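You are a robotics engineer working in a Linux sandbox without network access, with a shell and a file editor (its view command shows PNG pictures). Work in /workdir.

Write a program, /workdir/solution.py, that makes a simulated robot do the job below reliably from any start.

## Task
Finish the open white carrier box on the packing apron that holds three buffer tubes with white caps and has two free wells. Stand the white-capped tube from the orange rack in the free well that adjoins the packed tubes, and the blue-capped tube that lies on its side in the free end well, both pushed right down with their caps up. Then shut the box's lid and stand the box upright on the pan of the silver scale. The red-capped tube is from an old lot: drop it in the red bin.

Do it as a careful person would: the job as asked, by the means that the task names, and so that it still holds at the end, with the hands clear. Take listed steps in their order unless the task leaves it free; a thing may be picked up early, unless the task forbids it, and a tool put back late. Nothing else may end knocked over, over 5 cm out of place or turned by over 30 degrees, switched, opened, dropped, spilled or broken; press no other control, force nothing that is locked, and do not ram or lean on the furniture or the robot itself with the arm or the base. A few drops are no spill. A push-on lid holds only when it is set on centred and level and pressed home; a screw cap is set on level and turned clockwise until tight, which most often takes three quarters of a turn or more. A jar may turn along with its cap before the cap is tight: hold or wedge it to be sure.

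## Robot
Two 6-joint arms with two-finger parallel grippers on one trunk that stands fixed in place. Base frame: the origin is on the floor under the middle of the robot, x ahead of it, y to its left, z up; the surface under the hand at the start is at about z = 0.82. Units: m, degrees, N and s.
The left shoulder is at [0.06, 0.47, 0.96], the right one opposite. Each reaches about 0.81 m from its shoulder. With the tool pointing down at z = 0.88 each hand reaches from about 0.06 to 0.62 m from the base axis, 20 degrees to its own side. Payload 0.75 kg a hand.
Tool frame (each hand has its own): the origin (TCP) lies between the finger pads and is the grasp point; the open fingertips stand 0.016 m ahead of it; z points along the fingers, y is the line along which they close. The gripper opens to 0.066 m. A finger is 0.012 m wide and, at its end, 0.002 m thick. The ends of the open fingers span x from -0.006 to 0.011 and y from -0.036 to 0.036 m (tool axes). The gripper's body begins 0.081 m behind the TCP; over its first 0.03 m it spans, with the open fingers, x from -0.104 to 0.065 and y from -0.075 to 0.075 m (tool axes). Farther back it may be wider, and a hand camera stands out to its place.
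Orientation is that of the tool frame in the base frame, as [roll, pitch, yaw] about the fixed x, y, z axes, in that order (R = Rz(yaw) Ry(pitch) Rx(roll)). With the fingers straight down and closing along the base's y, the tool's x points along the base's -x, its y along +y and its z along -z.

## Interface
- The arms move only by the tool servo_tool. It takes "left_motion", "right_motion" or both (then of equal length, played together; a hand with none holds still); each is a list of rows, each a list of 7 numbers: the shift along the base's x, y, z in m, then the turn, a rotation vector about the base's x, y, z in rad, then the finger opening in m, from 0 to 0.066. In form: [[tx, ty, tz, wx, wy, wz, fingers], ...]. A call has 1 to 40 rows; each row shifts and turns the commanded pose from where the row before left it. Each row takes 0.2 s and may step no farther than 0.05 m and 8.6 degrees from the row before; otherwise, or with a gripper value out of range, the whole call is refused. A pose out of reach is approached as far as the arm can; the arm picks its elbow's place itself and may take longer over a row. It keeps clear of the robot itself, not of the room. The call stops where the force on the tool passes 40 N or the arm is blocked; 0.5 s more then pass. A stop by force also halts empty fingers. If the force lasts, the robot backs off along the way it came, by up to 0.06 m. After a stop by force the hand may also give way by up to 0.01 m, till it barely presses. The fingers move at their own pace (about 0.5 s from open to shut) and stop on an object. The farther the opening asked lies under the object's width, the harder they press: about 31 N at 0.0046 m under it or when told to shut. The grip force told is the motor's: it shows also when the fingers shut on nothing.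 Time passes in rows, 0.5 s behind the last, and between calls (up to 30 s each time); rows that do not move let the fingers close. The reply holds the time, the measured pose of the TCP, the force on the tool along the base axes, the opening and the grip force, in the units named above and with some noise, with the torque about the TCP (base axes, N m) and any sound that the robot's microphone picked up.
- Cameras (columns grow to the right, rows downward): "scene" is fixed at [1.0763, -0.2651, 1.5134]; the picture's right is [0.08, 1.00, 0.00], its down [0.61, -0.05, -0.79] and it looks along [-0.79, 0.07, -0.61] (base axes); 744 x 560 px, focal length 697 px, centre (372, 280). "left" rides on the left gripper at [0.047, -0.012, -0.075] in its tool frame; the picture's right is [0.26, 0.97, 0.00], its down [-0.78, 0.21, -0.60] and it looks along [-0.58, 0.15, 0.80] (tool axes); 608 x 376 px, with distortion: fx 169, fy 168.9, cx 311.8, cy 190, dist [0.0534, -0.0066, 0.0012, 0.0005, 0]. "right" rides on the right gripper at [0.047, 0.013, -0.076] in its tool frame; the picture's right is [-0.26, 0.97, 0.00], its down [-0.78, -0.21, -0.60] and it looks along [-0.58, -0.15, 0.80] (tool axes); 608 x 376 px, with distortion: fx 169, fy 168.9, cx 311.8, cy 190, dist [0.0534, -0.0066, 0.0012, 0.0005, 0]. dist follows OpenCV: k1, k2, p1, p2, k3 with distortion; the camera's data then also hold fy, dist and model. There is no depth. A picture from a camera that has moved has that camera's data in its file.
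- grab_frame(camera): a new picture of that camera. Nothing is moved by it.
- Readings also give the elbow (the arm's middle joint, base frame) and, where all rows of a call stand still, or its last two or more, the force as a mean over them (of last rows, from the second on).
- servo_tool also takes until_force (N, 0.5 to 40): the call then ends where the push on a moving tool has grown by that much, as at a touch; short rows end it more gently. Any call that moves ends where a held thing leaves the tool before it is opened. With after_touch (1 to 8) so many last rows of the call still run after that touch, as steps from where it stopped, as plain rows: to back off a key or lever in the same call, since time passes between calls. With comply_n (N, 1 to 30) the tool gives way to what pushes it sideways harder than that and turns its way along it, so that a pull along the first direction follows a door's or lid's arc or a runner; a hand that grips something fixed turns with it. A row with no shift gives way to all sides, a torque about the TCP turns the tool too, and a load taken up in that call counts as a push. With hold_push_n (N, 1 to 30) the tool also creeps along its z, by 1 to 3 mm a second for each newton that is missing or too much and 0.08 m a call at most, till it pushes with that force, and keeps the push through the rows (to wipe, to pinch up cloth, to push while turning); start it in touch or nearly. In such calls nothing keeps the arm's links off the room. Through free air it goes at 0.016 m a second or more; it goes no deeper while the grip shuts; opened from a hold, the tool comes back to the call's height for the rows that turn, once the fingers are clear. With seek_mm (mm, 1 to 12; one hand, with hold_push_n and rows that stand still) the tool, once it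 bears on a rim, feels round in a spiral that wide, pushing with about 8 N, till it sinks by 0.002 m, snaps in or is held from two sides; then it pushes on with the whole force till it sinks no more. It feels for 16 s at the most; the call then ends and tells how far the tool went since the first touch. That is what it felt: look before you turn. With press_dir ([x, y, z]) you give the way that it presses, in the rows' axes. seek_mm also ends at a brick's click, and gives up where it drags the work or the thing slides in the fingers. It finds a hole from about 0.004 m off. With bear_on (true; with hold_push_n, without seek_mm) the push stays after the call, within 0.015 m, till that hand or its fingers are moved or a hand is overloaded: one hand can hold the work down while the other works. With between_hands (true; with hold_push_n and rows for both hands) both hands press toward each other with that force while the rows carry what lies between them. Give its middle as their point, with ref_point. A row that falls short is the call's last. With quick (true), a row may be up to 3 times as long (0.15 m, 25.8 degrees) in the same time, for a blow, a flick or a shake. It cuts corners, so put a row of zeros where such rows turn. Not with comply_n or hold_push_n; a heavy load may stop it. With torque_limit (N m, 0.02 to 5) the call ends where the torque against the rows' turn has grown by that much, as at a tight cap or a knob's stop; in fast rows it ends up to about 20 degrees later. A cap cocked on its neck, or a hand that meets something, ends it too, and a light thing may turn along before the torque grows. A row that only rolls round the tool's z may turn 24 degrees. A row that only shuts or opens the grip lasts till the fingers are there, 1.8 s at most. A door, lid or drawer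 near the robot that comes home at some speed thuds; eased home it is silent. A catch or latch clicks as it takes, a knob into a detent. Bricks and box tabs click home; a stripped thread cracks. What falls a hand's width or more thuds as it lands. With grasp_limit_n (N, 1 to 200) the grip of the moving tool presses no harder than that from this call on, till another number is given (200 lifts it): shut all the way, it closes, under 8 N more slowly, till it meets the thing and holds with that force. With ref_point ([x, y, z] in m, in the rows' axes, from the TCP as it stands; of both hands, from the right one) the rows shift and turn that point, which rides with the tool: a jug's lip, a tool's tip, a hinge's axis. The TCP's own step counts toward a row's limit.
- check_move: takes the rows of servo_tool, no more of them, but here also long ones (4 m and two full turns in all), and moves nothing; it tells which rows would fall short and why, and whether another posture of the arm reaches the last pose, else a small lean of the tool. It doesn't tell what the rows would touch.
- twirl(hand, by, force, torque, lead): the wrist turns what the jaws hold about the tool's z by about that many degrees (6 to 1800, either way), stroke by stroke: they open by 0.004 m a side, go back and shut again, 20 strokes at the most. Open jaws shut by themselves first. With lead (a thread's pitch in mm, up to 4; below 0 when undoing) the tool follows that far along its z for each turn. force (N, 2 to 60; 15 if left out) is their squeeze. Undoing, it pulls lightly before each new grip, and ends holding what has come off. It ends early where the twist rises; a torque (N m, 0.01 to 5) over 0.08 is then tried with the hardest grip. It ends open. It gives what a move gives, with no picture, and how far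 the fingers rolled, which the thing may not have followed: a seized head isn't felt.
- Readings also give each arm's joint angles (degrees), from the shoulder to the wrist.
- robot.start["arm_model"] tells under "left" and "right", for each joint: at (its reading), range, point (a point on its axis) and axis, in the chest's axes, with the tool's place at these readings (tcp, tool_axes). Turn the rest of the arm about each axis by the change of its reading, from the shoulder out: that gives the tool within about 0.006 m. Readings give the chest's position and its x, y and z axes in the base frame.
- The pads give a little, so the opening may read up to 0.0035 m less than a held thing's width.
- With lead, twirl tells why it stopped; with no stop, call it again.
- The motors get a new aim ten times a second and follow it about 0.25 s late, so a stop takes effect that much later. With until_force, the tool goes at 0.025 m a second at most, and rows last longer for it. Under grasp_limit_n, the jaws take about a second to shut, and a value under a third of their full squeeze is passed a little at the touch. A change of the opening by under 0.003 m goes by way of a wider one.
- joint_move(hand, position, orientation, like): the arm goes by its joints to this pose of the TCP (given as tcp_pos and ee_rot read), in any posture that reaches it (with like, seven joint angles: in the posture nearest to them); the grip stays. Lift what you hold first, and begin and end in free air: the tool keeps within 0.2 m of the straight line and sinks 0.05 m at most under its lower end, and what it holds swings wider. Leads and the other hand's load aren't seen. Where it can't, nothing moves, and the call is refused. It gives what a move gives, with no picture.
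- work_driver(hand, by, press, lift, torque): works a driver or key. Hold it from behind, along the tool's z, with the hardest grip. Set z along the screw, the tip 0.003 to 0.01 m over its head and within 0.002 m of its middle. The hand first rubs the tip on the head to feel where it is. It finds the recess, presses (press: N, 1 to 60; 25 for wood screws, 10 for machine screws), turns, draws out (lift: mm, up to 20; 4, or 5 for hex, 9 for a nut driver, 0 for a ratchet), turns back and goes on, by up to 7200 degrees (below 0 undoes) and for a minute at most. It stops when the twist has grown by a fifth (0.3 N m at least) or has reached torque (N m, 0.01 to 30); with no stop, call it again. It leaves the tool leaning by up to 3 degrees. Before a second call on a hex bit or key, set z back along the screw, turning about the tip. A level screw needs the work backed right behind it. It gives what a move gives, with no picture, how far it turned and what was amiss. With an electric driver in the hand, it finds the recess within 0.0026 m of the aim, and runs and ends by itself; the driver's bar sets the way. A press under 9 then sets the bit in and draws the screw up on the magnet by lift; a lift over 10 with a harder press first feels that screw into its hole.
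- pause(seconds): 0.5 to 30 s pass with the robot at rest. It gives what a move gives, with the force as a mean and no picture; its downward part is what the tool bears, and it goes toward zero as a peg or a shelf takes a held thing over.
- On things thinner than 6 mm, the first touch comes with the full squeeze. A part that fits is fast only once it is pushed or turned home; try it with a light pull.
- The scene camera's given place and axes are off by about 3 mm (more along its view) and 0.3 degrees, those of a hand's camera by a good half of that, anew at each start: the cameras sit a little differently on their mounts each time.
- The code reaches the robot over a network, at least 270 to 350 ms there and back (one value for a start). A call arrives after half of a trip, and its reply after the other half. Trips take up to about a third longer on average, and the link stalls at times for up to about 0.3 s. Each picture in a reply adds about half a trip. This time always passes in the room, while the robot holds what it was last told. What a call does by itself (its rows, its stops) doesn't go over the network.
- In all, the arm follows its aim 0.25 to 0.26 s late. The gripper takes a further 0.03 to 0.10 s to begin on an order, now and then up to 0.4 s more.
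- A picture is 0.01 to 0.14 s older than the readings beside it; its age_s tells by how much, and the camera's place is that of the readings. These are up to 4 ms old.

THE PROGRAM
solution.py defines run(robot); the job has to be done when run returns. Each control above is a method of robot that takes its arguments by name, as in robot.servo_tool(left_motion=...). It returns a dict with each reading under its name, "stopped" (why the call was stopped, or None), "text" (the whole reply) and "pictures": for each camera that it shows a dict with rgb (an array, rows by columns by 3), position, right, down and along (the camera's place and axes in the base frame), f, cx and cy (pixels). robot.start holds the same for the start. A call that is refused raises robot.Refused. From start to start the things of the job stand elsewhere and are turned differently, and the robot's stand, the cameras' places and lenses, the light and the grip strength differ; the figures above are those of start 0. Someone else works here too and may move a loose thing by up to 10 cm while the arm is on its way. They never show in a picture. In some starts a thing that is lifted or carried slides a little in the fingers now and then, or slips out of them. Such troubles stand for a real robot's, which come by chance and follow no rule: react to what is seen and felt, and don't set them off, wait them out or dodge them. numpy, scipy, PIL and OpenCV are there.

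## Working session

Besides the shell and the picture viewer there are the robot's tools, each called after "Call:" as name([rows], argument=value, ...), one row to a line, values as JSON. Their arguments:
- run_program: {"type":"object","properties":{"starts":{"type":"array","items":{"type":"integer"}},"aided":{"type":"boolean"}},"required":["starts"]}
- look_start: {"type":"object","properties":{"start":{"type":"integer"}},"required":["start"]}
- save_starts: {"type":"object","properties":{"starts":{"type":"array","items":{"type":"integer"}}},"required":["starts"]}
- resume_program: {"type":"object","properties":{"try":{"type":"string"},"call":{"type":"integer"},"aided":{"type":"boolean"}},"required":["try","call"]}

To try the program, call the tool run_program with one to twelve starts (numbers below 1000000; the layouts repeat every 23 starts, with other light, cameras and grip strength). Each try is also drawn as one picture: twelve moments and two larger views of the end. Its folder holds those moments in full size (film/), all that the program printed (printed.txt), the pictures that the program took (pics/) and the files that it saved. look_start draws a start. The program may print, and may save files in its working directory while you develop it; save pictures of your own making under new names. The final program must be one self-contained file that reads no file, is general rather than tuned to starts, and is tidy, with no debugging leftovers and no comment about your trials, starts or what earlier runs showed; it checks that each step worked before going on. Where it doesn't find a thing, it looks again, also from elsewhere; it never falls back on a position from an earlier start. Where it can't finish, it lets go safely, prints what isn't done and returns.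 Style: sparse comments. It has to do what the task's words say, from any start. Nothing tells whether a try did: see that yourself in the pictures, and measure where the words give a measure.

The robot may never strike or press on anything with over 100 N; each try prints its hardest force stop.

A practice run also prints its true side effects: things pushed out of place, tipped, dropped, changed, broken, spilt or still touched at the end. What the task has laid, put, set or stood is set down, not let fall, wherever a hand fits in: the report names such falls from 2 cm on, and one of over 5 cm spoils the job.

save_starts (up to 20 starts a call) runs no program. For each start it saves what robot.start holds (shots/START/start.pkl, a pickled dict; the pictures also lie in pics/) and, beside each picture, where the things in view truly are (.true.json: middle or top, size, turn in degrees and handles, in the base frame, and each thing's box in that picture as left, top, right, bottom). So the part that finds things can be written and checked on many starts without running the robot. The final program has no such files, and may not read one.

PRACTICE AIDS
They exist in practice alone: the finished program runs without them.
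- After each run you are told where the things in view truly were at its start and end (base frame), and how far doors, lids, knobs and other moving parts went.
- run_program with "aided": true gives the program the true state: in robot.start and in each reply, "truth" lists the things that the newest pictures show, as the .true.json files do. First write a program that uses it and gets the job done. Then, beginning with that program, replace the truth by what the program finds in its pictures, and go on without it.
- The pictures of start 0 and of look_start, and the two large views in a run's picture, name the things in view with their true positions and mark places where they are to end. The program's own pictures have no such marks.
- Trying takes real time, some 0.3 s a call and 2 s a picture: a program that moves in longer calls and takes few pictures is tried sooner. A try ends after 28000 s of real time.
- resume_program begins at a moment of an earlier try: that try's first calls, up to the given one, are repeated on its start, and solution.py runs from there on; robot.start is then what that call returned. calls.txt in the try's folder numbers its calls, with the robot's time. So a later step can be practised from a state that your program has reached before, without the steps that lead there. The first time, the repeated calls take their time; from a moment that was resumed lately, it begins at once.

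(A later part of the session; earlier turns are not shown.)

```bash
cd /workdir && cat parts/c_arm.py parts/d_world.py
```

```text
# ---------------------------------------------------------------- arms

JOINTS = [0, 1, 3, 4, 5, 6]
OPEN = 0.066


class Chain:
    """Forward and inverse kinematics of one arm."""

    def __init__(self, start, side):
        model, chest = start["arm_model"][side], np.array(start["chest position"])
        self.at = np.radians(model["at"])[JOINTS]
        self.low, self.high = np.radians(model["range"])[JOINTS].T
        self.points = np.array(model["point"])[JOINTS] + chest
        self.axes = unit(np.array(model["axis"])[JOINTS])
        self.tool = Pose(model["tcp"] + chest, Rotation.from_matrix(np.array(model["tool_axes"]).T).as_matrix())
        self.shoulder, self.wrist = self.points[1], self.tool.inv @ self.points[4]
        self.stretch = norm(self.points[2] - self.shoulder) + norm(self.points[4] - self.points[2])

    def links(self, q):
        R, t, axes, points = np.eye(3), np.zeros(3), [], []
        for axis, point, change in zip(self.axes, self.points, q - self.at):
            axes.append(R @ axis)
            points.append(R @ point + t)
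            step = turn(axis * change)
            R, t = R @ step, t + R @ (point - step @ point)
        return Pose(t, R) @ self.tool, np.array(axes), np.array(points)

    def jacobian(self, q):
        now, axes, points = self.links(q)
        return np.vstack([np.cross(axes, now.p - points).T, axes.T])

    def forward(self, q):
        return self.links(q)[0]

    def inverse(self, goal, q, steps=40):
        """Joint angles near q for a pose, or None."""
        for _ in range(steps):
            now, axes, points = self.links(q)
            miss = np.r_[goal.p - now.p, 0.3 * rotvec(goal.R @ now.R.T)]
            if norm(miss) < 2e-6:
                return q
            J = np.vstack([np.cross(axes, now.p - points).T, 0.3 * axes.T])
            d = np.linalg.solve(J.T @ J + (1e-7 + 0.02 * miss @ miss) * np.eye(6), J.T @ miss)
            q = q + d * min(1.0, 0.5 / np.abs(d).max())
        return q if norm(miss) < 2e-4 else None

    def solve(self, goal):
        """Joint angles for a pose with the elbow up and the wrist unflipped, or None."""
        wrist = goal @ self.wrist - self.shoulder
        if not 0.2 < norm(wrist) < self.stretch:
            return None
        q = np.radians([0, 25, 70, 0, 60, 0])
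        q[0] = self.at[0] + np.radians(wrap(heading(wrist) - heading(self.points[4] - self.shoulder)))
        twist = self.forward(q).R.T @ goal.R
        q[5] = np.arctan2(twist[1, 0] - twist[0, 1], twist[0, 0] + twist[1, 1])
        q = self.inverse(goal, q)
        if q is None:
            return None
        if np.sin(q[4]) < 0:
            q = q * (1, 1, 1, 1, -1, 1) + (0, 0, 0, np.pi, 0, np.pi)
        q = np.radians(wrap(np.degrees(q)))
        return q if self.strain(q) < np.inf else None

    def strain(self, q):
        """How near the joints are to their ends, to full stretch and to a straight wrist."""
        spare = np.degrees(np.r_[q - self.low, self.high - q, 2.4 - abs(q[3]), q[4], q[2]])
        least, plenty = np.r_[[4] * 13, 10, 32], np.r_[[20] * 13, 28, 68]
        cost = np.r_[[1] * 14, 5] @ np.maximum((plenty - spare) / (plenty - least), 0) ** 2
        return cost if (spare > least).all() else np.inf


class Play:
    """Learns by how much each joint's command must lead it: friction, sag and a drifting rest.

    The last six states are the error in the commanded pose that the program keeps track of."""

    def __init__(self):
        self.state = np.radians(np.r_[0.2, 1.05, 0.45, 0.22, 0.22, 0.25, 0, 2.4, 0.8, 2, 1.5, 0, np.zeros(12)])
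        self.cov = np.diag(np.radians(np.r_[0.08, 0.25, 0.15, 0.1, 0.1, 0.12, 0, 0.8, 0.8, 1.5, 1.5, 0, [0.1] * 6, [0] * 6]) ** 2)
        self.doubt_command(0.01, 1.5)

    def doubt_command(self, shift, degrees):
        self.cov[18:, :] = self.cov[:, 18:] = 0
        self.cov[18:, 18:] = spread(shift, degrees)

    def lead(self, J, way):
        return self.state[:6] * way + self.state[6:12] * J[2] + self.state[12:18]

    def learn(self, J, R, lag, way, travel):
        self.cov[12:18, 12:18] += np.diag(np.radians(0.02 + 0.004 * np.degrees(travel) * np.ones(6)) ** 2)
        inverse = J.T @ np.linalg.inv(J @ J.T + 1e-5 * np.eye(6))
        H = np.hstack([np.diag(way), np.diag(J[2]), np.eye(6), inverse[:, :3], inverse[:, 3:] @ R])
        noise = np.diag(np.where(way == 0, self.state[:6], 0) ** 2 + np.radians(0.05) ** 2)
        noise = noise + inverse @ spread(0.5 * MM, 0.14) @ inverse.T
        gain = self.cov @ H.T @ np.linalg.inv(H @ self.cov @ H.T + noise)
        self.state += gain @ (lag - self.lead(J, way))
        self.cov -= gain @ H @ self.cov
        self.state[:6] = np.maximum(self.state[:6], np.radians(0.03))
        error, self.state[18:] = self.state[18:].copy(), 0
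        return error


class Arm:
    """Goals are true poses of the tool; joint angles are always those that the motors read."""

    def __init__(self, rig, side):
        self.rig, self.world, self.side, self.camera = rig, rig.world, side, side + " camera"
        self.chain, self.play, self.opening = Chain(rig.state, side), Play(), OPEN
        self.q = np.radians(self.value("joint angles"))[JOINTS]
        self.world.add_arm(self)
        self.sense()
        self.mount = self.chain.forward(self.q).inv @ View(rig.state["pictures"][side]).pose
        self.world.put(self.camera, self.mount, spread([0.0012, 0.0012, 0.0018], 0.2), side)
        self.command = self.chain.forward(self.q)
        self.learn(self.q, np.zeros(6), 0.0)

    def value(self, name):
        return np.array(self.rig.state[f"{self.side}_{name}"])

    @property
    def tool(self):
        return self.world.pose(self.side)

    @property
    def width(self):
        return float(self.value("grip_width"))

    @property
    def load(self):
        return next((name for name in THINGS if self.world.parent.get(name) == self.side), None)

    def sense(self):
        """Takes the joint angles from the last reply, refined by the finer reading of the tool's place."""
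        coarse = np.radians(self.value("joint angles"))[JOINTS]
        J, miss = self.chain.jacobian(coarse)[:3], self.value("tcp_pos") - self.chain.forward(coarse).p
        q = coarse + J.T @ np.linalg.solve(J @ J.T + 1e-3 * np.eye(3), miss)
        self.world.loosen(self.side, q - self.q)
        self.q = q

    def tool_at(self, q):
        return self.chain.forward(q + self.world.offsets(self.side, q)) @ self.world.value[self.side]

    def joints(self, goal, near=None):
        goal = goal @ self.world.value[self.side].inv
        q = self.chain.solve(goal) if near is None else self.chain.inverse(goal, near + self.world.offsets(self.side, near))
        return None if q is None else q - self.world.offsets(self.side, q - self.world.offsets(self.side, q))

    def send(self, poses, opening=None, **options):
        if opening is not None:
            self.opening = float(np.clip(opening, 0.0, OPEN))
        rows = []
        for pose in poses:
            d, w = pose.p - self.command.p, rotvec(pose.R @ self.command.R.T)
            n = int(max(norm(d) / 0.049, np.degrees(norm(w)) / 8.4)) + 1
            rows += [[*map(float, np.r_[d, w] / n), self.opening]] * n
            self.command = pose
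        for i in range(0, len(rows), 40):
            self.rig.state = self.rig.robot.servo_tool(**{f"{self.side}_motion": rows[i:i + 40]}, **options)
            for arm in self.rig.arms.values():
                arm.sense()
            if self.rig.state["stopped"]:
                STOP(self)
                self.command = self.chain.forward(self.q)
                self.play.doubt_command(0.4 * MM, 0.1)
                break
        if self.load and self.opening == 0 and self.width < 0.005:
            raise Lost(self.release(spread(0.03, 20)))
        return not self.rig.state["stopped"]

    def release(self, cov):
        """Notes that the hand no longer holds its load."""
        name = self.load
        self.world.attach(name, None, cov)
        return name

    def learn(self, aim, way, travel):
        error = self.play.learn(self.chain.jacobian(self.q), self.command.R, aim - self.q, way, travel)
        self.command = Pose(self.command.p - error[:3], self.command.R @ turn(-error[3:]))

    def follow(self, path, opening=None, free=True, **options):
        """Runs through joint angles, each command leading by the joint's play; at the end it lets the joints rest."""
        start = before = self.q
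        aims, way = [], np.zeros(6)
        for q in path:
            J = self.chain.jacobian(q)
            moving = np.abs(q - before) > np.radians(0.025)
            way = np.where(moving, np.sign(q - before), way)
            if not aims:
                aims.append(before + self.play.lead(J, 0.7 * way))
            aims.append(q + self.play.lead(J, way))
            before = np.where(moving, q, before)
        aim = aims[-1]
        aims += [aim] * 2 + [q + self.play.lead(J, 0.15 * way)] * free
        done = self.send([self.chain.forward(q) for q in aims], opening, **options)
        if done and free:
            went = self.q - start
            sure = (np.abs(went) > np.radians(0.12)) & ((np.sign(went) == way) | (np.abs(went) > 0.05))
            self.learn(np.where(sure, aim, aims[-1]), np.where(sure, way, 0), np.abs(went).max())
        return done

    def line(self, goal, step=0.02, begin=None):
        """Joint angles along the straight way to a pose, or None."""
        q = self.q if begin is None else begin
        begin, path = self.tool_at(q), []
        d = goal.minus(begin)
        n = int(max(norm(d[:3]) / step, np.degrees(norm(d[3:])) / 6)) + 1
        for i in range(1, n + 1):
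            q = self.joints(begin.toward(goal, i / n), q)
            if q is None or (q < self.chain.low).any() or (q > self.chain.high).any():
                return None
            path.append(q)
        return path

    def sweep(self, begin, goal):
        """Joint angles along the straight way in joint space."""
        poses = [self.chain.forward(begin + (goal - begin) * s) for s in np.linspace(0, 1, 9)]
        steps = np.array([b.minus(a) for a, b in zip(poses, poses[1:])])
        n = int(8 * max(np.linalg.norm(steps[:, :3], axis=1).max() / 0.03,
                        np.degrees(np.linalg.norm(steps[:, 3:], axis=1).max()) / 7.5,
                        np.degrees(np.abs(goal - begin).max()) / 80)) + 1
        return [begin + (goal - begin) * i / n for i in range(1, n + 1)]

    def move(self, goal, step=0.02, **options):
        path = self.line(goal, step)
        if path is None:
            raise Unreachable(f"the {self.side} arm does not reach")
        return self.follow(path, **options)

    def settle(self, goal, within, tries=4, point=(0, 0, 0)):
        """Moves until a point of the tool is where the goal has it, within so much along each base axis."""
        for _ in range(tries):
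            miss = self.tool @ point - goal @ point
            MISS(self, miss)
            if (np.abs(miss) < within).all():
                return True
            self.move(goal, 0.008)
        return bool((np.abs(self.tool @ point - goal @ point) < within).all())

    def grip(self, opening, **options):
        self.send([self.command] * 3, opening, **options)
        return self.width


# ---------------------------------------------------------------- where everything is

SLACK = np.radians([0.08, 0.12, 0.12, 0.4, 0.35, 0.3])


class World:
    """A Kalman filter over a tree of frames: the things, the cameras and the errors in the arms' readings."""

    def __init__(self):
        self.value, self.parent, self.arms, self.stale, self.cov = {}, {}, {}, set(), np.zeros((0, 0))

    def slot(self, name):
        first = 6 * list(self.value).index(name)
        return slice(first, first + 6)

    def put(self, name, value, cov, parent=None):
        if name not in self.value:
            self.cov = np.pad(self.cov, (0, 6))
        self.value[name], self.parent[name] = value, parent
        self.stale.discard(name)
        own = self.slot(name)
        self.cov[own, :] = self.cov[:, own] = 0
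        self.cov[own, own] = cov

    def forget(self, name):
        self.stale.add(name)

    def knows(self, name):
        return name is None or (name in self.value and name not in self.stale and self.knows(self.parent[name]))

    def add_arm(self, arm):
        self.arms[arm.side] = arm
        for part, size in (("zero", np.radians([1.2, 1, 1, 3, 2.5, 3])), ("slack", SLACK),
                           ("sag", np.radians([0.01, 1.5, 1.5, 4, 4, 0.01]))):
            self.put((arm.side, part), np.zeros(6), np.diag(size ** 2))
        self.put(arm.side, Pose(), spread(0.001, 0.2))

    def loosen(self, side, turned):
        own, kept = self.slot((side, "slack")), np.exp(-np.abs(turned) / 0.25)
        self.value[side, "slack"] *= kept
        self.cov[own, :] *= kept[:, None]
        self.cov[:, own] *= kept
        self.cov[own, own] += np.diag((1 - kept ** 2) * SLACK ** 2)

    def blur(self, name, cov):
        self.cov[self.slot(name), self.slot(name)] += cov

    def offsets(self, side, q):
        lever = self.arms[side].chain.jacobian(q)[2]
        return self.value[side, "zero"] + self.value[side, "slack"] + self.value[side, "sag"] * lever

    def place(self, name):
        """A frame's pose, and how it depends on the states."""
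        H = np.zeros((6, len(self.cov)))
        if name is None:
            return Pose(), H
        if name in self.arms:
            chain, q = self.arms[name].chain, self.arms[name].q
            base, J = chain.forward(q + self.offsets(name, q)), chain.jacobian(q)
            motion = np.vstack([base.R.T @ J[:3], base.R.T @ J[3:]])
            for part, lever in (("zero", 1), ("slack", 1), ("sag", J[2])):
                H[:, self.slot((name, part))] = motion * lever
        else:
            base, H = self.place(self.parent[name])
        pose = base @ self.value[name]
        H = carrier(base, pose) @ H
        H[:, self.slot(name)] += np.eye(6)
        return pose, H

    def pose(self, name):
        return self.place(name)[0]

    def between(self, name, other):
        """A frame's pose in another one, and how it depends on the states."""
        (pose, H), (base, G) = self.place(name), self.place(other)
        return base.inv @ pose, H - carrier(base, pose) @ G

    def doubt(self, name, other=None):
        H = self.between(name, other)[1]
        return H @ self.cov @ H.T

    def attach(self, name, parent, cov):
        """Lets a frame ride on another one from now on."""
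        (pose, H), own = self.between(name, parent), self.slot(name)
        change = np.eye(len(self.cov))
        change[own] = H
        self.value[name], self.parent[name], self.cov = pose, parent, change @ self.cov @ change.T
        self.blur(name, cov)

    def revise(self, H, before, shift, after):
        """Takes in that H times the states, known with covariance `before`, is off by `shift`."""
        gain = self.cov @ H.T @ np.linalg.inv(before)
        self.cov = self.cov - gain @ (before - after) @ gain.T
        self.cov = (self.cov + self.cov.T) / 2
        for name, d in zip(list(self.value), (gain @ shift).reshape(-1, 6)):
            value = self.value[name]
            self.value[name] = value.nudged(d) if isinstance(value, Pose) else value + d
```

```bash
cd /workdir && cat parts/e_rig.py parts/f_find.py
```

```text
# ---------------------------------------------------------------- the robot among the things

SIDES = ("left", "right")
PARKED = np.radians([-5, -25, 108, 0, 85, 0])
NEAR_SIDE, HEADROOM = 0.51, 0.1  # beyond the near side stand fixtures that are not all known
CAPS = {WHITE_TUBE: None, BLUE_TUBE: BLUE, RED_TUBE: RED}
BLOCKS = {BOX: [((-BOX_X, -BOX_Y, 0), (BOX_X, BOX_Y, BOX_TOP))],
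          "lid": [((0.016, -BOX_Y, 0.056), (0.023, BOX_Y, 0.072)), ((0.0125, -BOX_Y, 0.072), (0.02, BOX_Y, 0.076))],
          SPARE: [((-0.022, -0.067, -0.006), (0.022, 0.067, 0)), ((-0.023, -0.047, 0), (0.023, 0.047, 0.076))],
          RACK: [((-RACK_X, -RACK_Y, 0), (RACK_X, RACK_Y, RACK_TOP))],
          SCALE: [((-x, -y, 0), (x, y, SCALE_TOP)) for x, y in ((SCALE_X, 0.058), (0.072, 0.065), (0.065, SCALE_Y))],
          BIN: [((-0.052, -0.072, 0), (0.052, 0.072, 0.07))],
          **{tube: [((-CAP_R, -CAP_R, TIP[2]), (CAP_R, CAP_R, CAP / 2))] for tube in CAPS}}


def cheapest(options, what, most=12):
    cost, *choice = min(options, key=lambda option: option[0], default=(np.inf,))
    PLAN(what, cost, choice)
    if not cost < most:
        raise Unreachable(f"no way to {what}")
    return choice


def finger_points(width):
    corners = [finger_corners(width, side) for side in (-1, 1)]
    return np.vstack([c[a] + (c[b] - c[a]) * share for c in corners for share in np.linspace(0, 1, 5)
                      for a, b in (([0, 1, 8, 9], [7, 2, 15, 10]), ([7, 2, 15, 10], [6, 3, 14, 11]))])


class Rig:
    def __init__(self, robot):
        self.robot, self.state, self.world, self.lid = robot, robot.start, World(), 120.0
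        self.arms = {side: Arm(self, side) for side in SIDES}
        self.world.put("scene camera", View(robot.start["pictures"]["scene"]).pose, spread([0.003, 0.003, 0.005], 0.3))

    def other(self, arm):
        return self.arms[SIDES[arm.side == "left"]]

    def look(self, source, picture=None):
        view = View(picture or self.robot.grab_frame(camera=source)["pictures"][source])
        if source in self.arms:
            self.world.loosen(source, np.full(6, 0.015))
        view.camera = source + " camera"
        view.pose, view.unmasked = self.world.pose(view.camera), view.free.copy()
        for arm in self.arms.values():
            parts = [arm.tool @ finger_corners(arm.width, side) for side in (-1, 1)]
            if arm.side != source:
                joints, thick = arm.chain.links(arm.q)[2], 0.04 * np.vstack([np.eye(3), -np.eye(3)])
                parts += [arm.tool @ part for part in HAND_PARTS]
                parts += [np.vstack([joints[a] + thick, joints[b] + thick]) for a, b in ((1, 2), (2, 4))]
            for points in parts:
                points = points[(view.pose.inv @ points)[:, 2] > 0.01]
                if len(points) > 2:
                    cover(view.free, view.project(points), 0, 2)
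        return view

    def match(self, view, name, shape, loose=0.0, noise=(0.25 * MM, 0.4), begin=None):
        """Fits a thing's shape in a view, as far as the world and a further covariance let it move."""
        view.pose = self.world.pose(view.camera)
        prior, H = self.world.pose(name), self.world.between(name, view.camera)[1]
        cov = H @ self.world.cov @ H.T + spread(*noise) + loose
        if begin:
            found = fit(shape, [view], prior, cov, begin, (3, 2, 1.5, 1.5))
        else:
            rows = in_picture(view, prior, shape(prior.inv @ view.pose.p))[0][::5]
            J = pixel_jacobian(view, prior, rows[:, :3]).reshape(-1, 6)
            play = np.sqrt((J @ cov * J).sum() / max(len(rows), 1))
            found = search(shape, [view], prior, cov, int(np.clip(150 * play ** 2, 400, 20000)), 2 + int(min(play, 8) / 2))
        found.loose, found.revision = loose, (H, cov, found.pose.minus(prior), found.cov)
        return found

    def observe(self, view, name, shape, least, wider=(), **options):
        """Lets the world learn from a view of a thing, which may have moved by one of the wider covariances."""
        found = self.match(view, name, shape, **options)
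        for loose in wider:
            if found.merit < least + 0.2:
                moved = self.match(view, name, shape, loose, **options)
                found = moved if moved.merit > found.merit + 0.025 else found
        TRACE(self, view, name, shape, found, least)
        if found.merit > least:
            self.world.blur(name, found.loose)
            self.world.revise(*found.revision)
        return found.merit > least

    def calibrate(self, arm, view):
        view.free, masked = view.unmasked, view.free
        self.observe(view, arm.side, finger_shape(arm.width), 0.55, noise=(0.4 * MM, 0.05))
        view.free, view._slopes = masked, {}

    def body(self, arm, q):
        """Points on the hand and the arm behind the fingers, with their radii."""
        joints = arm.chain.links(q)[2]
        limbs = np.vstack([np.linspace(joints[1], joints[2], 6), np.linspace(joints[2], joints[4], 9)])
        return np.vstack([arm.tool_at(q) @ HAND_BODY, limbs]), np.r_[np.zeros(len(HAND_BODY)), np.full(15, 0.045)]

    def surroundings(self, arm, skip=(), others=(), depth=np.inf):
        """A function that gives the distance of points from the bench, the things and the other arm's postures."""
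        blocks = [(self.world.pose(name).inv, *np.array(block)) for name in THINGS
                  if self.world.knows(name) and name not in skip and name != arm.load
                  for block in BLOCKS[name] + BLOCKS["lid"] * (name == BOX and self.lid > 45)]
        other, trees = self.other(arm), []
        for q in others:
            points, radii = self.body(other, q)
            tree = cKDTree(np.vstack([points, other.tool_at(q) @ self.tips(other)]))
            trees.append((tree, np.pad(radii, (0, tree.n - len(radii)))))

        def distance(points, bench=BENCH):
            gaps = [points[:, 2] - bench, np.hypot(*points[:, :2].T) - 0.05, depth - points[:, 0]]
            for tree, radii in trees:
                apart, nearest = tree.query(points)
                gaps.append(apart - radii[nearest] - 0.012)
            for inverse, low, high in blocks:
                d = np.abs(inverse @ points - (low + high) / 2) - (high - low) / 2
                gaps.append(np.linalg.norm(np.maximum(d, 0), axis=1) + np.minimum(d.max(1), 0))
            return np.min(gaps, 0)

        return distance

    def tips(self, arm, width=None):
        """Points on the fingers and on what they hold, in the tool's frame."""
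        held = [self.world.value[arm.load] @ block_points(*BLOCKS[arm.load][0])] if arm.load else []
        return np.vstack([finger_points(arm.width if width is None else width), *held])

    def room(self, arm, q, distance, tips, bench=BENCH):
        """Clearance of the hand's body and of its tips."""
        points, radii = self.body(arm, q)
        return (distance(points) - radii).min(), distance(arm.tool_at(q) @ tips, bench).min()

    def cost(self, arm, goal, distance, tips, gap):
        """How awkward a pose is, with the fingers wanted a gap away from everything but the bench."""
        q = arm.joints(goal)
        if q is None:
            return np.inf
        body, tip = self.room(arm, q, distance, tips, 0.0)
        return arm.chain.strain(q) + np.exp((0.012 - body) / 0.008) + np.exp((gap - tip) / 0.002)

    def park(self, arm):
        if np.abs(arm.q - PARKED).max() > 0.1:
            self.travel(arm, PARKED)

    def park_both(self):
        for arm in sorted(self.arms.values(), key=lambda arm: -arm.tool.p[2]):
            self.park(arm)

    def travel(self, arm, goal, opening=None, clear=0.04):
        """Goes to a pose or to joint angles, and back again if it is stopped on the way."""
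        goal = arm.joints(goal) if isinstance(goal, Pose) else goal
        if goal is None:
            raise Unreachable(f"the {arm.side} arm does not reach")
        path = [arm.q] + self.route(arm, goal, opening, clear)
        if not arm.follow(path[1:], opening):
            reached = np.argmin([norm(q - arm.q) for q in path])
            arm.follow(path[max(reached - 1, 0)::-1])
            raise Failed(f"the {arm.side} arm was stopped on its way")

    def route(self, arm, goal, opening, clear):
        """The lowest way to joint angles that keeps clear of everything."""
        distance, tips = self.surroundings(arm, others=[self.other(arm).q]), self.tips(arm, opening)
        ends = [min(self.room(arm, q, distance, tips)) for q in (arm.q, goal)]
        best, least = (-np.inf, None), []
        for points in (arm.tool @ tips, arm.tool_at(goal) @ tips):
            least.append((BENCH + HEADROOM - points[:, 2].min()) * (points[:, 0].max() > NEAR_SIDE))
        for lift in (0, 0.02, 0.04, 0.065, 0.1, 0.15, 0.22):
            stops = [arm.q, self.raised(arm, arm.q, max(lift, least[0])), self.raised(arm, goal, max(lift, least[1])), goal]
            path = [q for a, b in zip(stops, stops[1:]) if np.abs(a - b).max() > 1e-4 for q in arm.sweep(a, b)] or [goal]
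            places = np.array([arm.chain.forward(q).p for q in [arm.q] + path])
            gone = np.cumsum(np.linalg.norm(np.diff(places, axis=0), axis=1))
            wanted = np.minimum(np.minimum(ends[0] + 0.25 * gone, ends[1] + 0.25 * (gone[-1] - gone)) - 0.004, clear)
            spare = min(min(self.room(arm, q, distance, tips)) - w for q, w in zip(path, wanted))
            best = max(best, (spare, path), key=lambda pair: pair[0])
            if spare > 0:
                break
        ROUTE(arm, lift, best[0], ends)
        if best[0] < -0.75 * clear:
            raise Unreachable(f"no clear way for the {arm.side} arm")
        return best[1]

    @staticmethod
    def raised(arm, q, height):
        """The hand straight above where it is at q, or else lifted from the shoulder."""
        above = arm.joints(arm.tool_at(q).shifted(height * Z), q)
        if above is None or arm.chain.strain(above) > 0.3 + arm.chain.strain(q):
            above = q + np.eye(6)[1] * height / arm.chain.jacobian(q)[2, 1]
        return above


# ---------------------------------------------------------------- finding things

UPRIGHT, LYING = Pose(BENCH * Z), Pose((BENCH + CAP_R) * Z, tool_axes(0, 92))
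# How a thing rests and how well its level is known; a spot on it, the cue (channel, size, contrast) that marks the
# spot and the radius at which the cue has faded; from how far and how steeply to look; the merit that proves a find.
Sign = namedtuple("Sign", "rest level spot cue radius far steep proof")
SIGNS = {RACK: Sign(UPRIGHT, 0.2 * MM, RACK_TOP * Z, (ORANGE, 151, 0.3), None, 0.19, 88, 0.33),
         SCALE: Sign(UPRIGHT, 0.2 * MM, np.array([-58, -45, 20]) * MM, (GREY, 25, -0.25), 0.0155, 0.24, 88, 0.4),
         BIN: Sign(UPRIGHT, 0.2 * MM, 0.035 * Z, (RED, 201, 0.4), None, 0.26, 88, 0.34),
         BOX: Sign(UPRIGHT, 0.2 * MM, 0.049 * Z, (GREY, 25, 0.2), None, 0.16, 88, 0.38),
         SPARE: Sign(UPRIGHT.shifted(0.006 * Z), 0.5 * MM, FEET[3], (GREY, 61, -0.5), None, 0.2, 88, 0.34),
         WHITE_TUBE: Sign(LYING, 0.3 * MM, 0 * Z, None, None, 0.15, 88, 0.42),
         BLUE_TUBE: Sign(LYING, 0.3 * MM, 0 * Z, (BLUE, 25, 0.12), 0.018, 0.15, 88, 0.36),
         RED_TUBE: Sign(LYING.shifted(0.002 * Z), 2 * MM, 0 * Z, (RED, 25, 0.16), 0.018, 0.15, 88, 0.26)}
SHUT_BOX = Sign(UPRIGHT, 0.2 * MM, 0.025 * Z, None, None, 0.16, 40, 0.42)
APRON = np.array([[0.235, -0.62], [0.72, 0.62]])
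LOOKOUTS = [np.array([x, y, BENCH]) for x in (0.35, 0.55) for y in (0, 0.22, -0.22, 0.42, -0.42)]


def standing(shift, yaw):
    """Covariance of a thing that stands on the bench."""
    return spread([shift, shift, 0.2 * MM], [0.15, 0.15, yaw])


class Scout(Rig):
    def __init__(self, robot):
        super().__init__(robot)
        self.packed, self.last = 3, {}

    def sign(self, name):
        return SHUT_BOX if name == BOX and self.lid <= 45 else SIGNS[name]

    def bare_shape(self, name):
        if name in CAPS:
            return tube_shape(CAPS[name])
        return {BOX: box_shape(min(self.packed, 4), self.lid), SPARE: spare_shape, RACK: rack_shape,
                SCALE: scale_shape, BIN: bin_shape}[name]

    def shape(self, name):
        """A thing's shape, less what the box, the packed caps or the rack hide of a tube."""
        if name not in CAPS:
            return self.bare_shape(name)
        outline, plates, sunk = tube_shape(CAPS[name], self.world.pose(name).R[2, 2] > 0.8), [], None
        if self.world.knows(BOX):
            box = self.world.between(BOX, name)[0]
            caps = (np.array([-CAP_R, BOX_Y, 0.047]), 2 * CAP_R * X, (0.5 * MM - self.packed * PITCH - 0.002) * Y)
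            plates = [(box @ corner, box.R @ u, box.R @ v) for corner, u, v in box_plates(self.lid) + [caps]]
        if self.world.knows(RACK):
            tube = self.world.between(name, RACK)[0]
            sunk = tube if (np.abs(tube.p[:2]) < (RACK_X, RACK_Y)).all() else None

        def shape(eye):
            rows = clear_of_plates(outline(eye), eye, plates)
            return rows[(sunk @ rows[:, :3])[:, 2] > RACK_TOP] if sunk else rows

        return shape

    def in_sight(self, view, name, share=0.6):
        pose, view.pose = self.world.pose(name), self.world.pose(view.camera)
        rows = self.shape(name)(pose.inv @ view.pose.p)
        return len(in_picture(view, pose, rows)[0]) > share * len(rows)

    def see(self, view, name, least=0.39, wider=()):
        return self.observe(view, name, self.shape(name), least, wider)

    def survey(self, source, but=None, picture=None):
        """Takes a picture and learns from the larger things in it where the camera truly is."""
        view = self.look(source, picture)
        for name in (RACK, SCALE, BOX):
            if name != but and self.world.knows(name) and self.in_sight(view, name):
                self.see(view, name)
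        view.pose = self.world.pose(view.camera)
        return view

    def eyeing(self, arm, target, far, head, dip, roll=0):
        """The tool's pose that shows a target just clear of the fingertips."""
        camera, sight = self.world.value[arm.camera].p, about(Z, head) @ about(Y, dip) @ X
        R = tool_axes(head, 98 - dip, roll)
        return holding(aligning(R @ unit([-0.16, -10 * camera[1], 1]), sight) @ R, target - far * sight, camera)

    def peer(self, target, far, but=None, depth=np.inf, opening=OPEN, steep=88, facing=0):
        """Looks down on a place with the free hand that gets there best."""
        options = []
        for arm in (arm for arm in self.arms.values() if not arm.load):
            swing, distance = wrap(heading(target - arm.chain.shoulder) - facing), self.surroundings(arm, depth=depth)
            for share, dip in product((0, 0.25, 0.5, 1), (88, 75, 62, 50, 35)):
                goal = self.eyeing(arm, target, far, facing + share * swing, dip)
                cost = ((steep - dip) / 30) ** 2 + (share * swing / steep) ** 2 + norm(goal.p - arm.tool.p)
                options.append((cost + self.cost(arm, goal, distance, finger_points(opening), 0.02), arm, goal))
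        arm, goal = cheapest(options, "look there")
        self.park(self.other(arm))
        self.travel(arm, goal, opening)
        return self.survey(arm.side, but)

    def lookouts(self, name, last, scene):
        """Views that may show a thing: the scene camera's, then the hands', beginning where the thing was last."""
        targets = LOOKOUTS if last is None else sorted([last, *LOOKOUTS], key=lambda target: norm(target - last))
        for i, target in enumerate(targets[:4 if name == SPARE else None]):
            if name != BOX and i in (0, 2):
                if i or not scene:
                    self.park_both()
                yield self.survey("scene") if i or not scene else scene
            with suppress(Unreachable):
                yield self.peer(target, 0.28, depth=np.inf if target is last else NEAR_SIDE, opening=0.01,
                                steep=self.sign(name).steep)

    def candidates(self, view, name, near=None, within=0.05):
        """Fits of a thing on the apron, best first: where its cue shows, and with or without it right at a place."""
        sign, free = self.sign(name), view.free.copy()
        for other in (RACK, BIN, BOX, SPARE) + (SCALE,) * (name == SPARE):
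            if self.world.knows(other):
                corners = self.world.pose(other) @ np.vstack([block_points(*block) for block in BLOCKS[other]])
                if (view.pose.inv @ corners)[:, 2].min() > 0.02:
                    cover(free, view.project(corners), 0, 4)
        rows, columns = 2 * np.array(np.nonzero(free[::2, ::2]))
        pixels = np.c_[columns, rows].astype(float)
        places = view.onto(pixels, (sign.rest @ sign.spot)[2])
        keep = ((places[:, :2] > APRON[0]) & (places[:, :2] < APRON[1])).all(1)
        keep &= np.linalg.norm(places - view.pose.p, axis=1) < view.f[0] / 350
        if sign.cue:
            keep &= view.patches(*sign.cue)[rows, columns]
        if sign.radius and keep.any():
            channel, _, contrast = sign.cue
            keep[keep] = view.contrast(places[keep], sign.radius, channel, np.sign(contrast)) > 0.7 * abs(contrast)
        if near is not None:
            apart = np.linalg.norm(places[:, :2] - near[:2], axis=1)
            keep = (keep & (apart < within)) | (apart < 0.012)
        fits = hunt(view, self.bare_shape(name), sign.rest, sign.spot, pixels[keep])
        for found in fits:
            found.merit += self.colour_merit(view, name, found.pose)
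        HUNT(self, view, name, sorted(fits, key=lambda found: -found.merit))
        return sorted(fits, key=lambda found: -found.merit)

    def colour_merit(self, view, name, pose):
        """What else speaks for a find: the box's three caps, the spare box's white in its black fixture, a cap's colour."""
        def values(channel, points):
            return sample(view.channels[channel], view.project(pose @ points))

        if name == BOX and self.lid > 45:
            caps = np.vstack(cap_rings(3))
            return 0.4 * (fit(lambda eye: caps, [view], pose, spread(0.4 * MM, 0.5), reaches=(2, 1.5)).score - 0.6)
        if name == SPARE:
            card = segment((0, -0.03, 0.03), (0, 0.03, 0.03))[:, :3] + BOX_X * X * np.sign((pose.inv @ view.pose.p)[0])
            return 0.4 * min(np.median(values(GREY, card)) - np.median(values(GREY, FEET)) - 0.6, 0.15)
        if name not in CAPS:
            return 0.0
        cap, line = np.outer((-0.002, 0, 0.002), Z), np.outer(np.arange(-0.052, 0.013, 0.002), Z)
        own = 0.15 if name == WHITE_TUBE else view.contrast(pose @ cap, 0.018, CAPS[name], rank=6).min()
        red = (name != RED_TUBE) * np.sort(values(RED, line))[-2]
        blue = (name == WHITE_TUBE) * np.sort(values(BLUE, line))[-3]
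        return min(1.5 * (own - 0.15), 0.15) - 1.5 * np.clip(max(red - 0.08, blue - 0.2), 0, 0.2)

    def adopt(self, view, name, found):
        """Puts a thing into the world where a hunt found it."""
        sign, axis = SIGNS[name], 2 if name in CAPS else 0
        R = about(Z, heading(found.pose.R[:, axis]) - heading(sign.rest.R[:, axis])) @ sign.rest.R
        pose = Pose((*found.pose.p[:2], sign.rest.p[2]), R)
        self.world.put(name, pose, level_spread(pose, [0.03, 0.03, sign.level], [0.2, 0.2, 10]))
        self.observe(view, name, self.shape(name), -1, begin=found.pose)

    def find(self, name, scene=None):
        """Hunts for a thing in one view after another, and has a close look at what may be it."""
        sign, last, doubted = self.sign(name), self.last.get(name), []
        for view in self.lookouts(name, last, scene):
            for found in self.candidates(view, name, None if sign.cue else last, 0.17)[:2]:
                spot = found.pose @ sign.spot
                again = any(norm(spot - other) < 0.025 for other in doubted)
                if found.merit > sign.proof + (0.1 if name in (RACK, SCALE, BIN, SPARE) else 0.2 if again else np.inf):
                    return self.adopt(view, name, found)
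                if again or found.merit < 0.7 * sign.proof:
                    continue
                doubted.append(spot)
                trusted = name in (RACK, RED_TUBE) or (last is not None and norm(spot - last) < 0.14)
                with suppress(Unreachable):
                    close = self.peer(found.pose @ np.mean(BLOCKS[name][0], 0), sign.far, depth=np.inf if trusted else NEAR_SIDE,
                                      steep=sign.steep)
                    for better in self.candidates(close, name, spot)[:1]:
                        if better.merit > sign.proof:
                            return self.adopt(close, name, better)
        raise Missing(f"the {name} is nowhere to be seen")

    def find_in_rack(self, name):
        """Looks for the hole from which a pale tube stands out."""
        view = self.peer(self.world.pose(RACK) @ (0.03 * Z), 0.19, RACK)
        if not self.see(view, RACK, 0.36, [standing(0.01, 6)]):
            raise Lost(RACK)
        view.pose, rack = self.world.pose(view.camera), self.world.pose(RACK)
        tint = sample(view.channels[ORANGE], view.project(rack @ (RACK_HOLES[:, None] + np.outer((0, 0.004, 0.008, 0.014), Z))))
        pale = (np.median(tint) - tint.max(1)) / np.median(tint)
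        note('holes', pale.round(2), np.median(tint))
        if pale.max() > 0.3:
            place = Pose(RACK_HOLES[pale.argmax()] * (1, 1, 0) + 0.003 * Z - TIP)
            self.world.put(name, place, spread([0.7 * MM, 0.7 * MM, 0.3 * MM], [1, 1, 0.1]), RACK)
            self.see(view, name, 0.3)
        else:
            self.last[name] = rack.p

    def lose(self, name):
        """Forgets where a thing is, but for where to begin looking."""
        place = np.r_[self.world.pose(name).p[:2], BENCH]
        self.world.forget(name)
        if name == RACK and self.world.parent.get(WHITE_TUBE) == RACK:
            self.world.forget(WHITE_TUBE)
        self.last[name] = place
        if name == WHITE_TUBE and norm(place - self.world.pose(RACK).p) < 0.1:
            del self.last[name]

    def need(self, *names):
        for name in names:
            if name == WHITE_TUBE and not self.world.knows(name) and name not in self.last:
                self.need(RACK)
                self.find_in_rack(name)
            if not self.world.knows(name):
                self.find(name)

    def look_round(self):
        pictures = self.robot.start["pictures"]
        for arm in self.arms.values():
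            self.calibrate(arm, self.look(arm.side, pictures[arm.side]))
        scene = self.look("scene", pictures["scene"])
        for name in (RACK, BIN, SCALE, SPARE, BOX):
            with suppress(Failed):
                self.find(name, scene)
```

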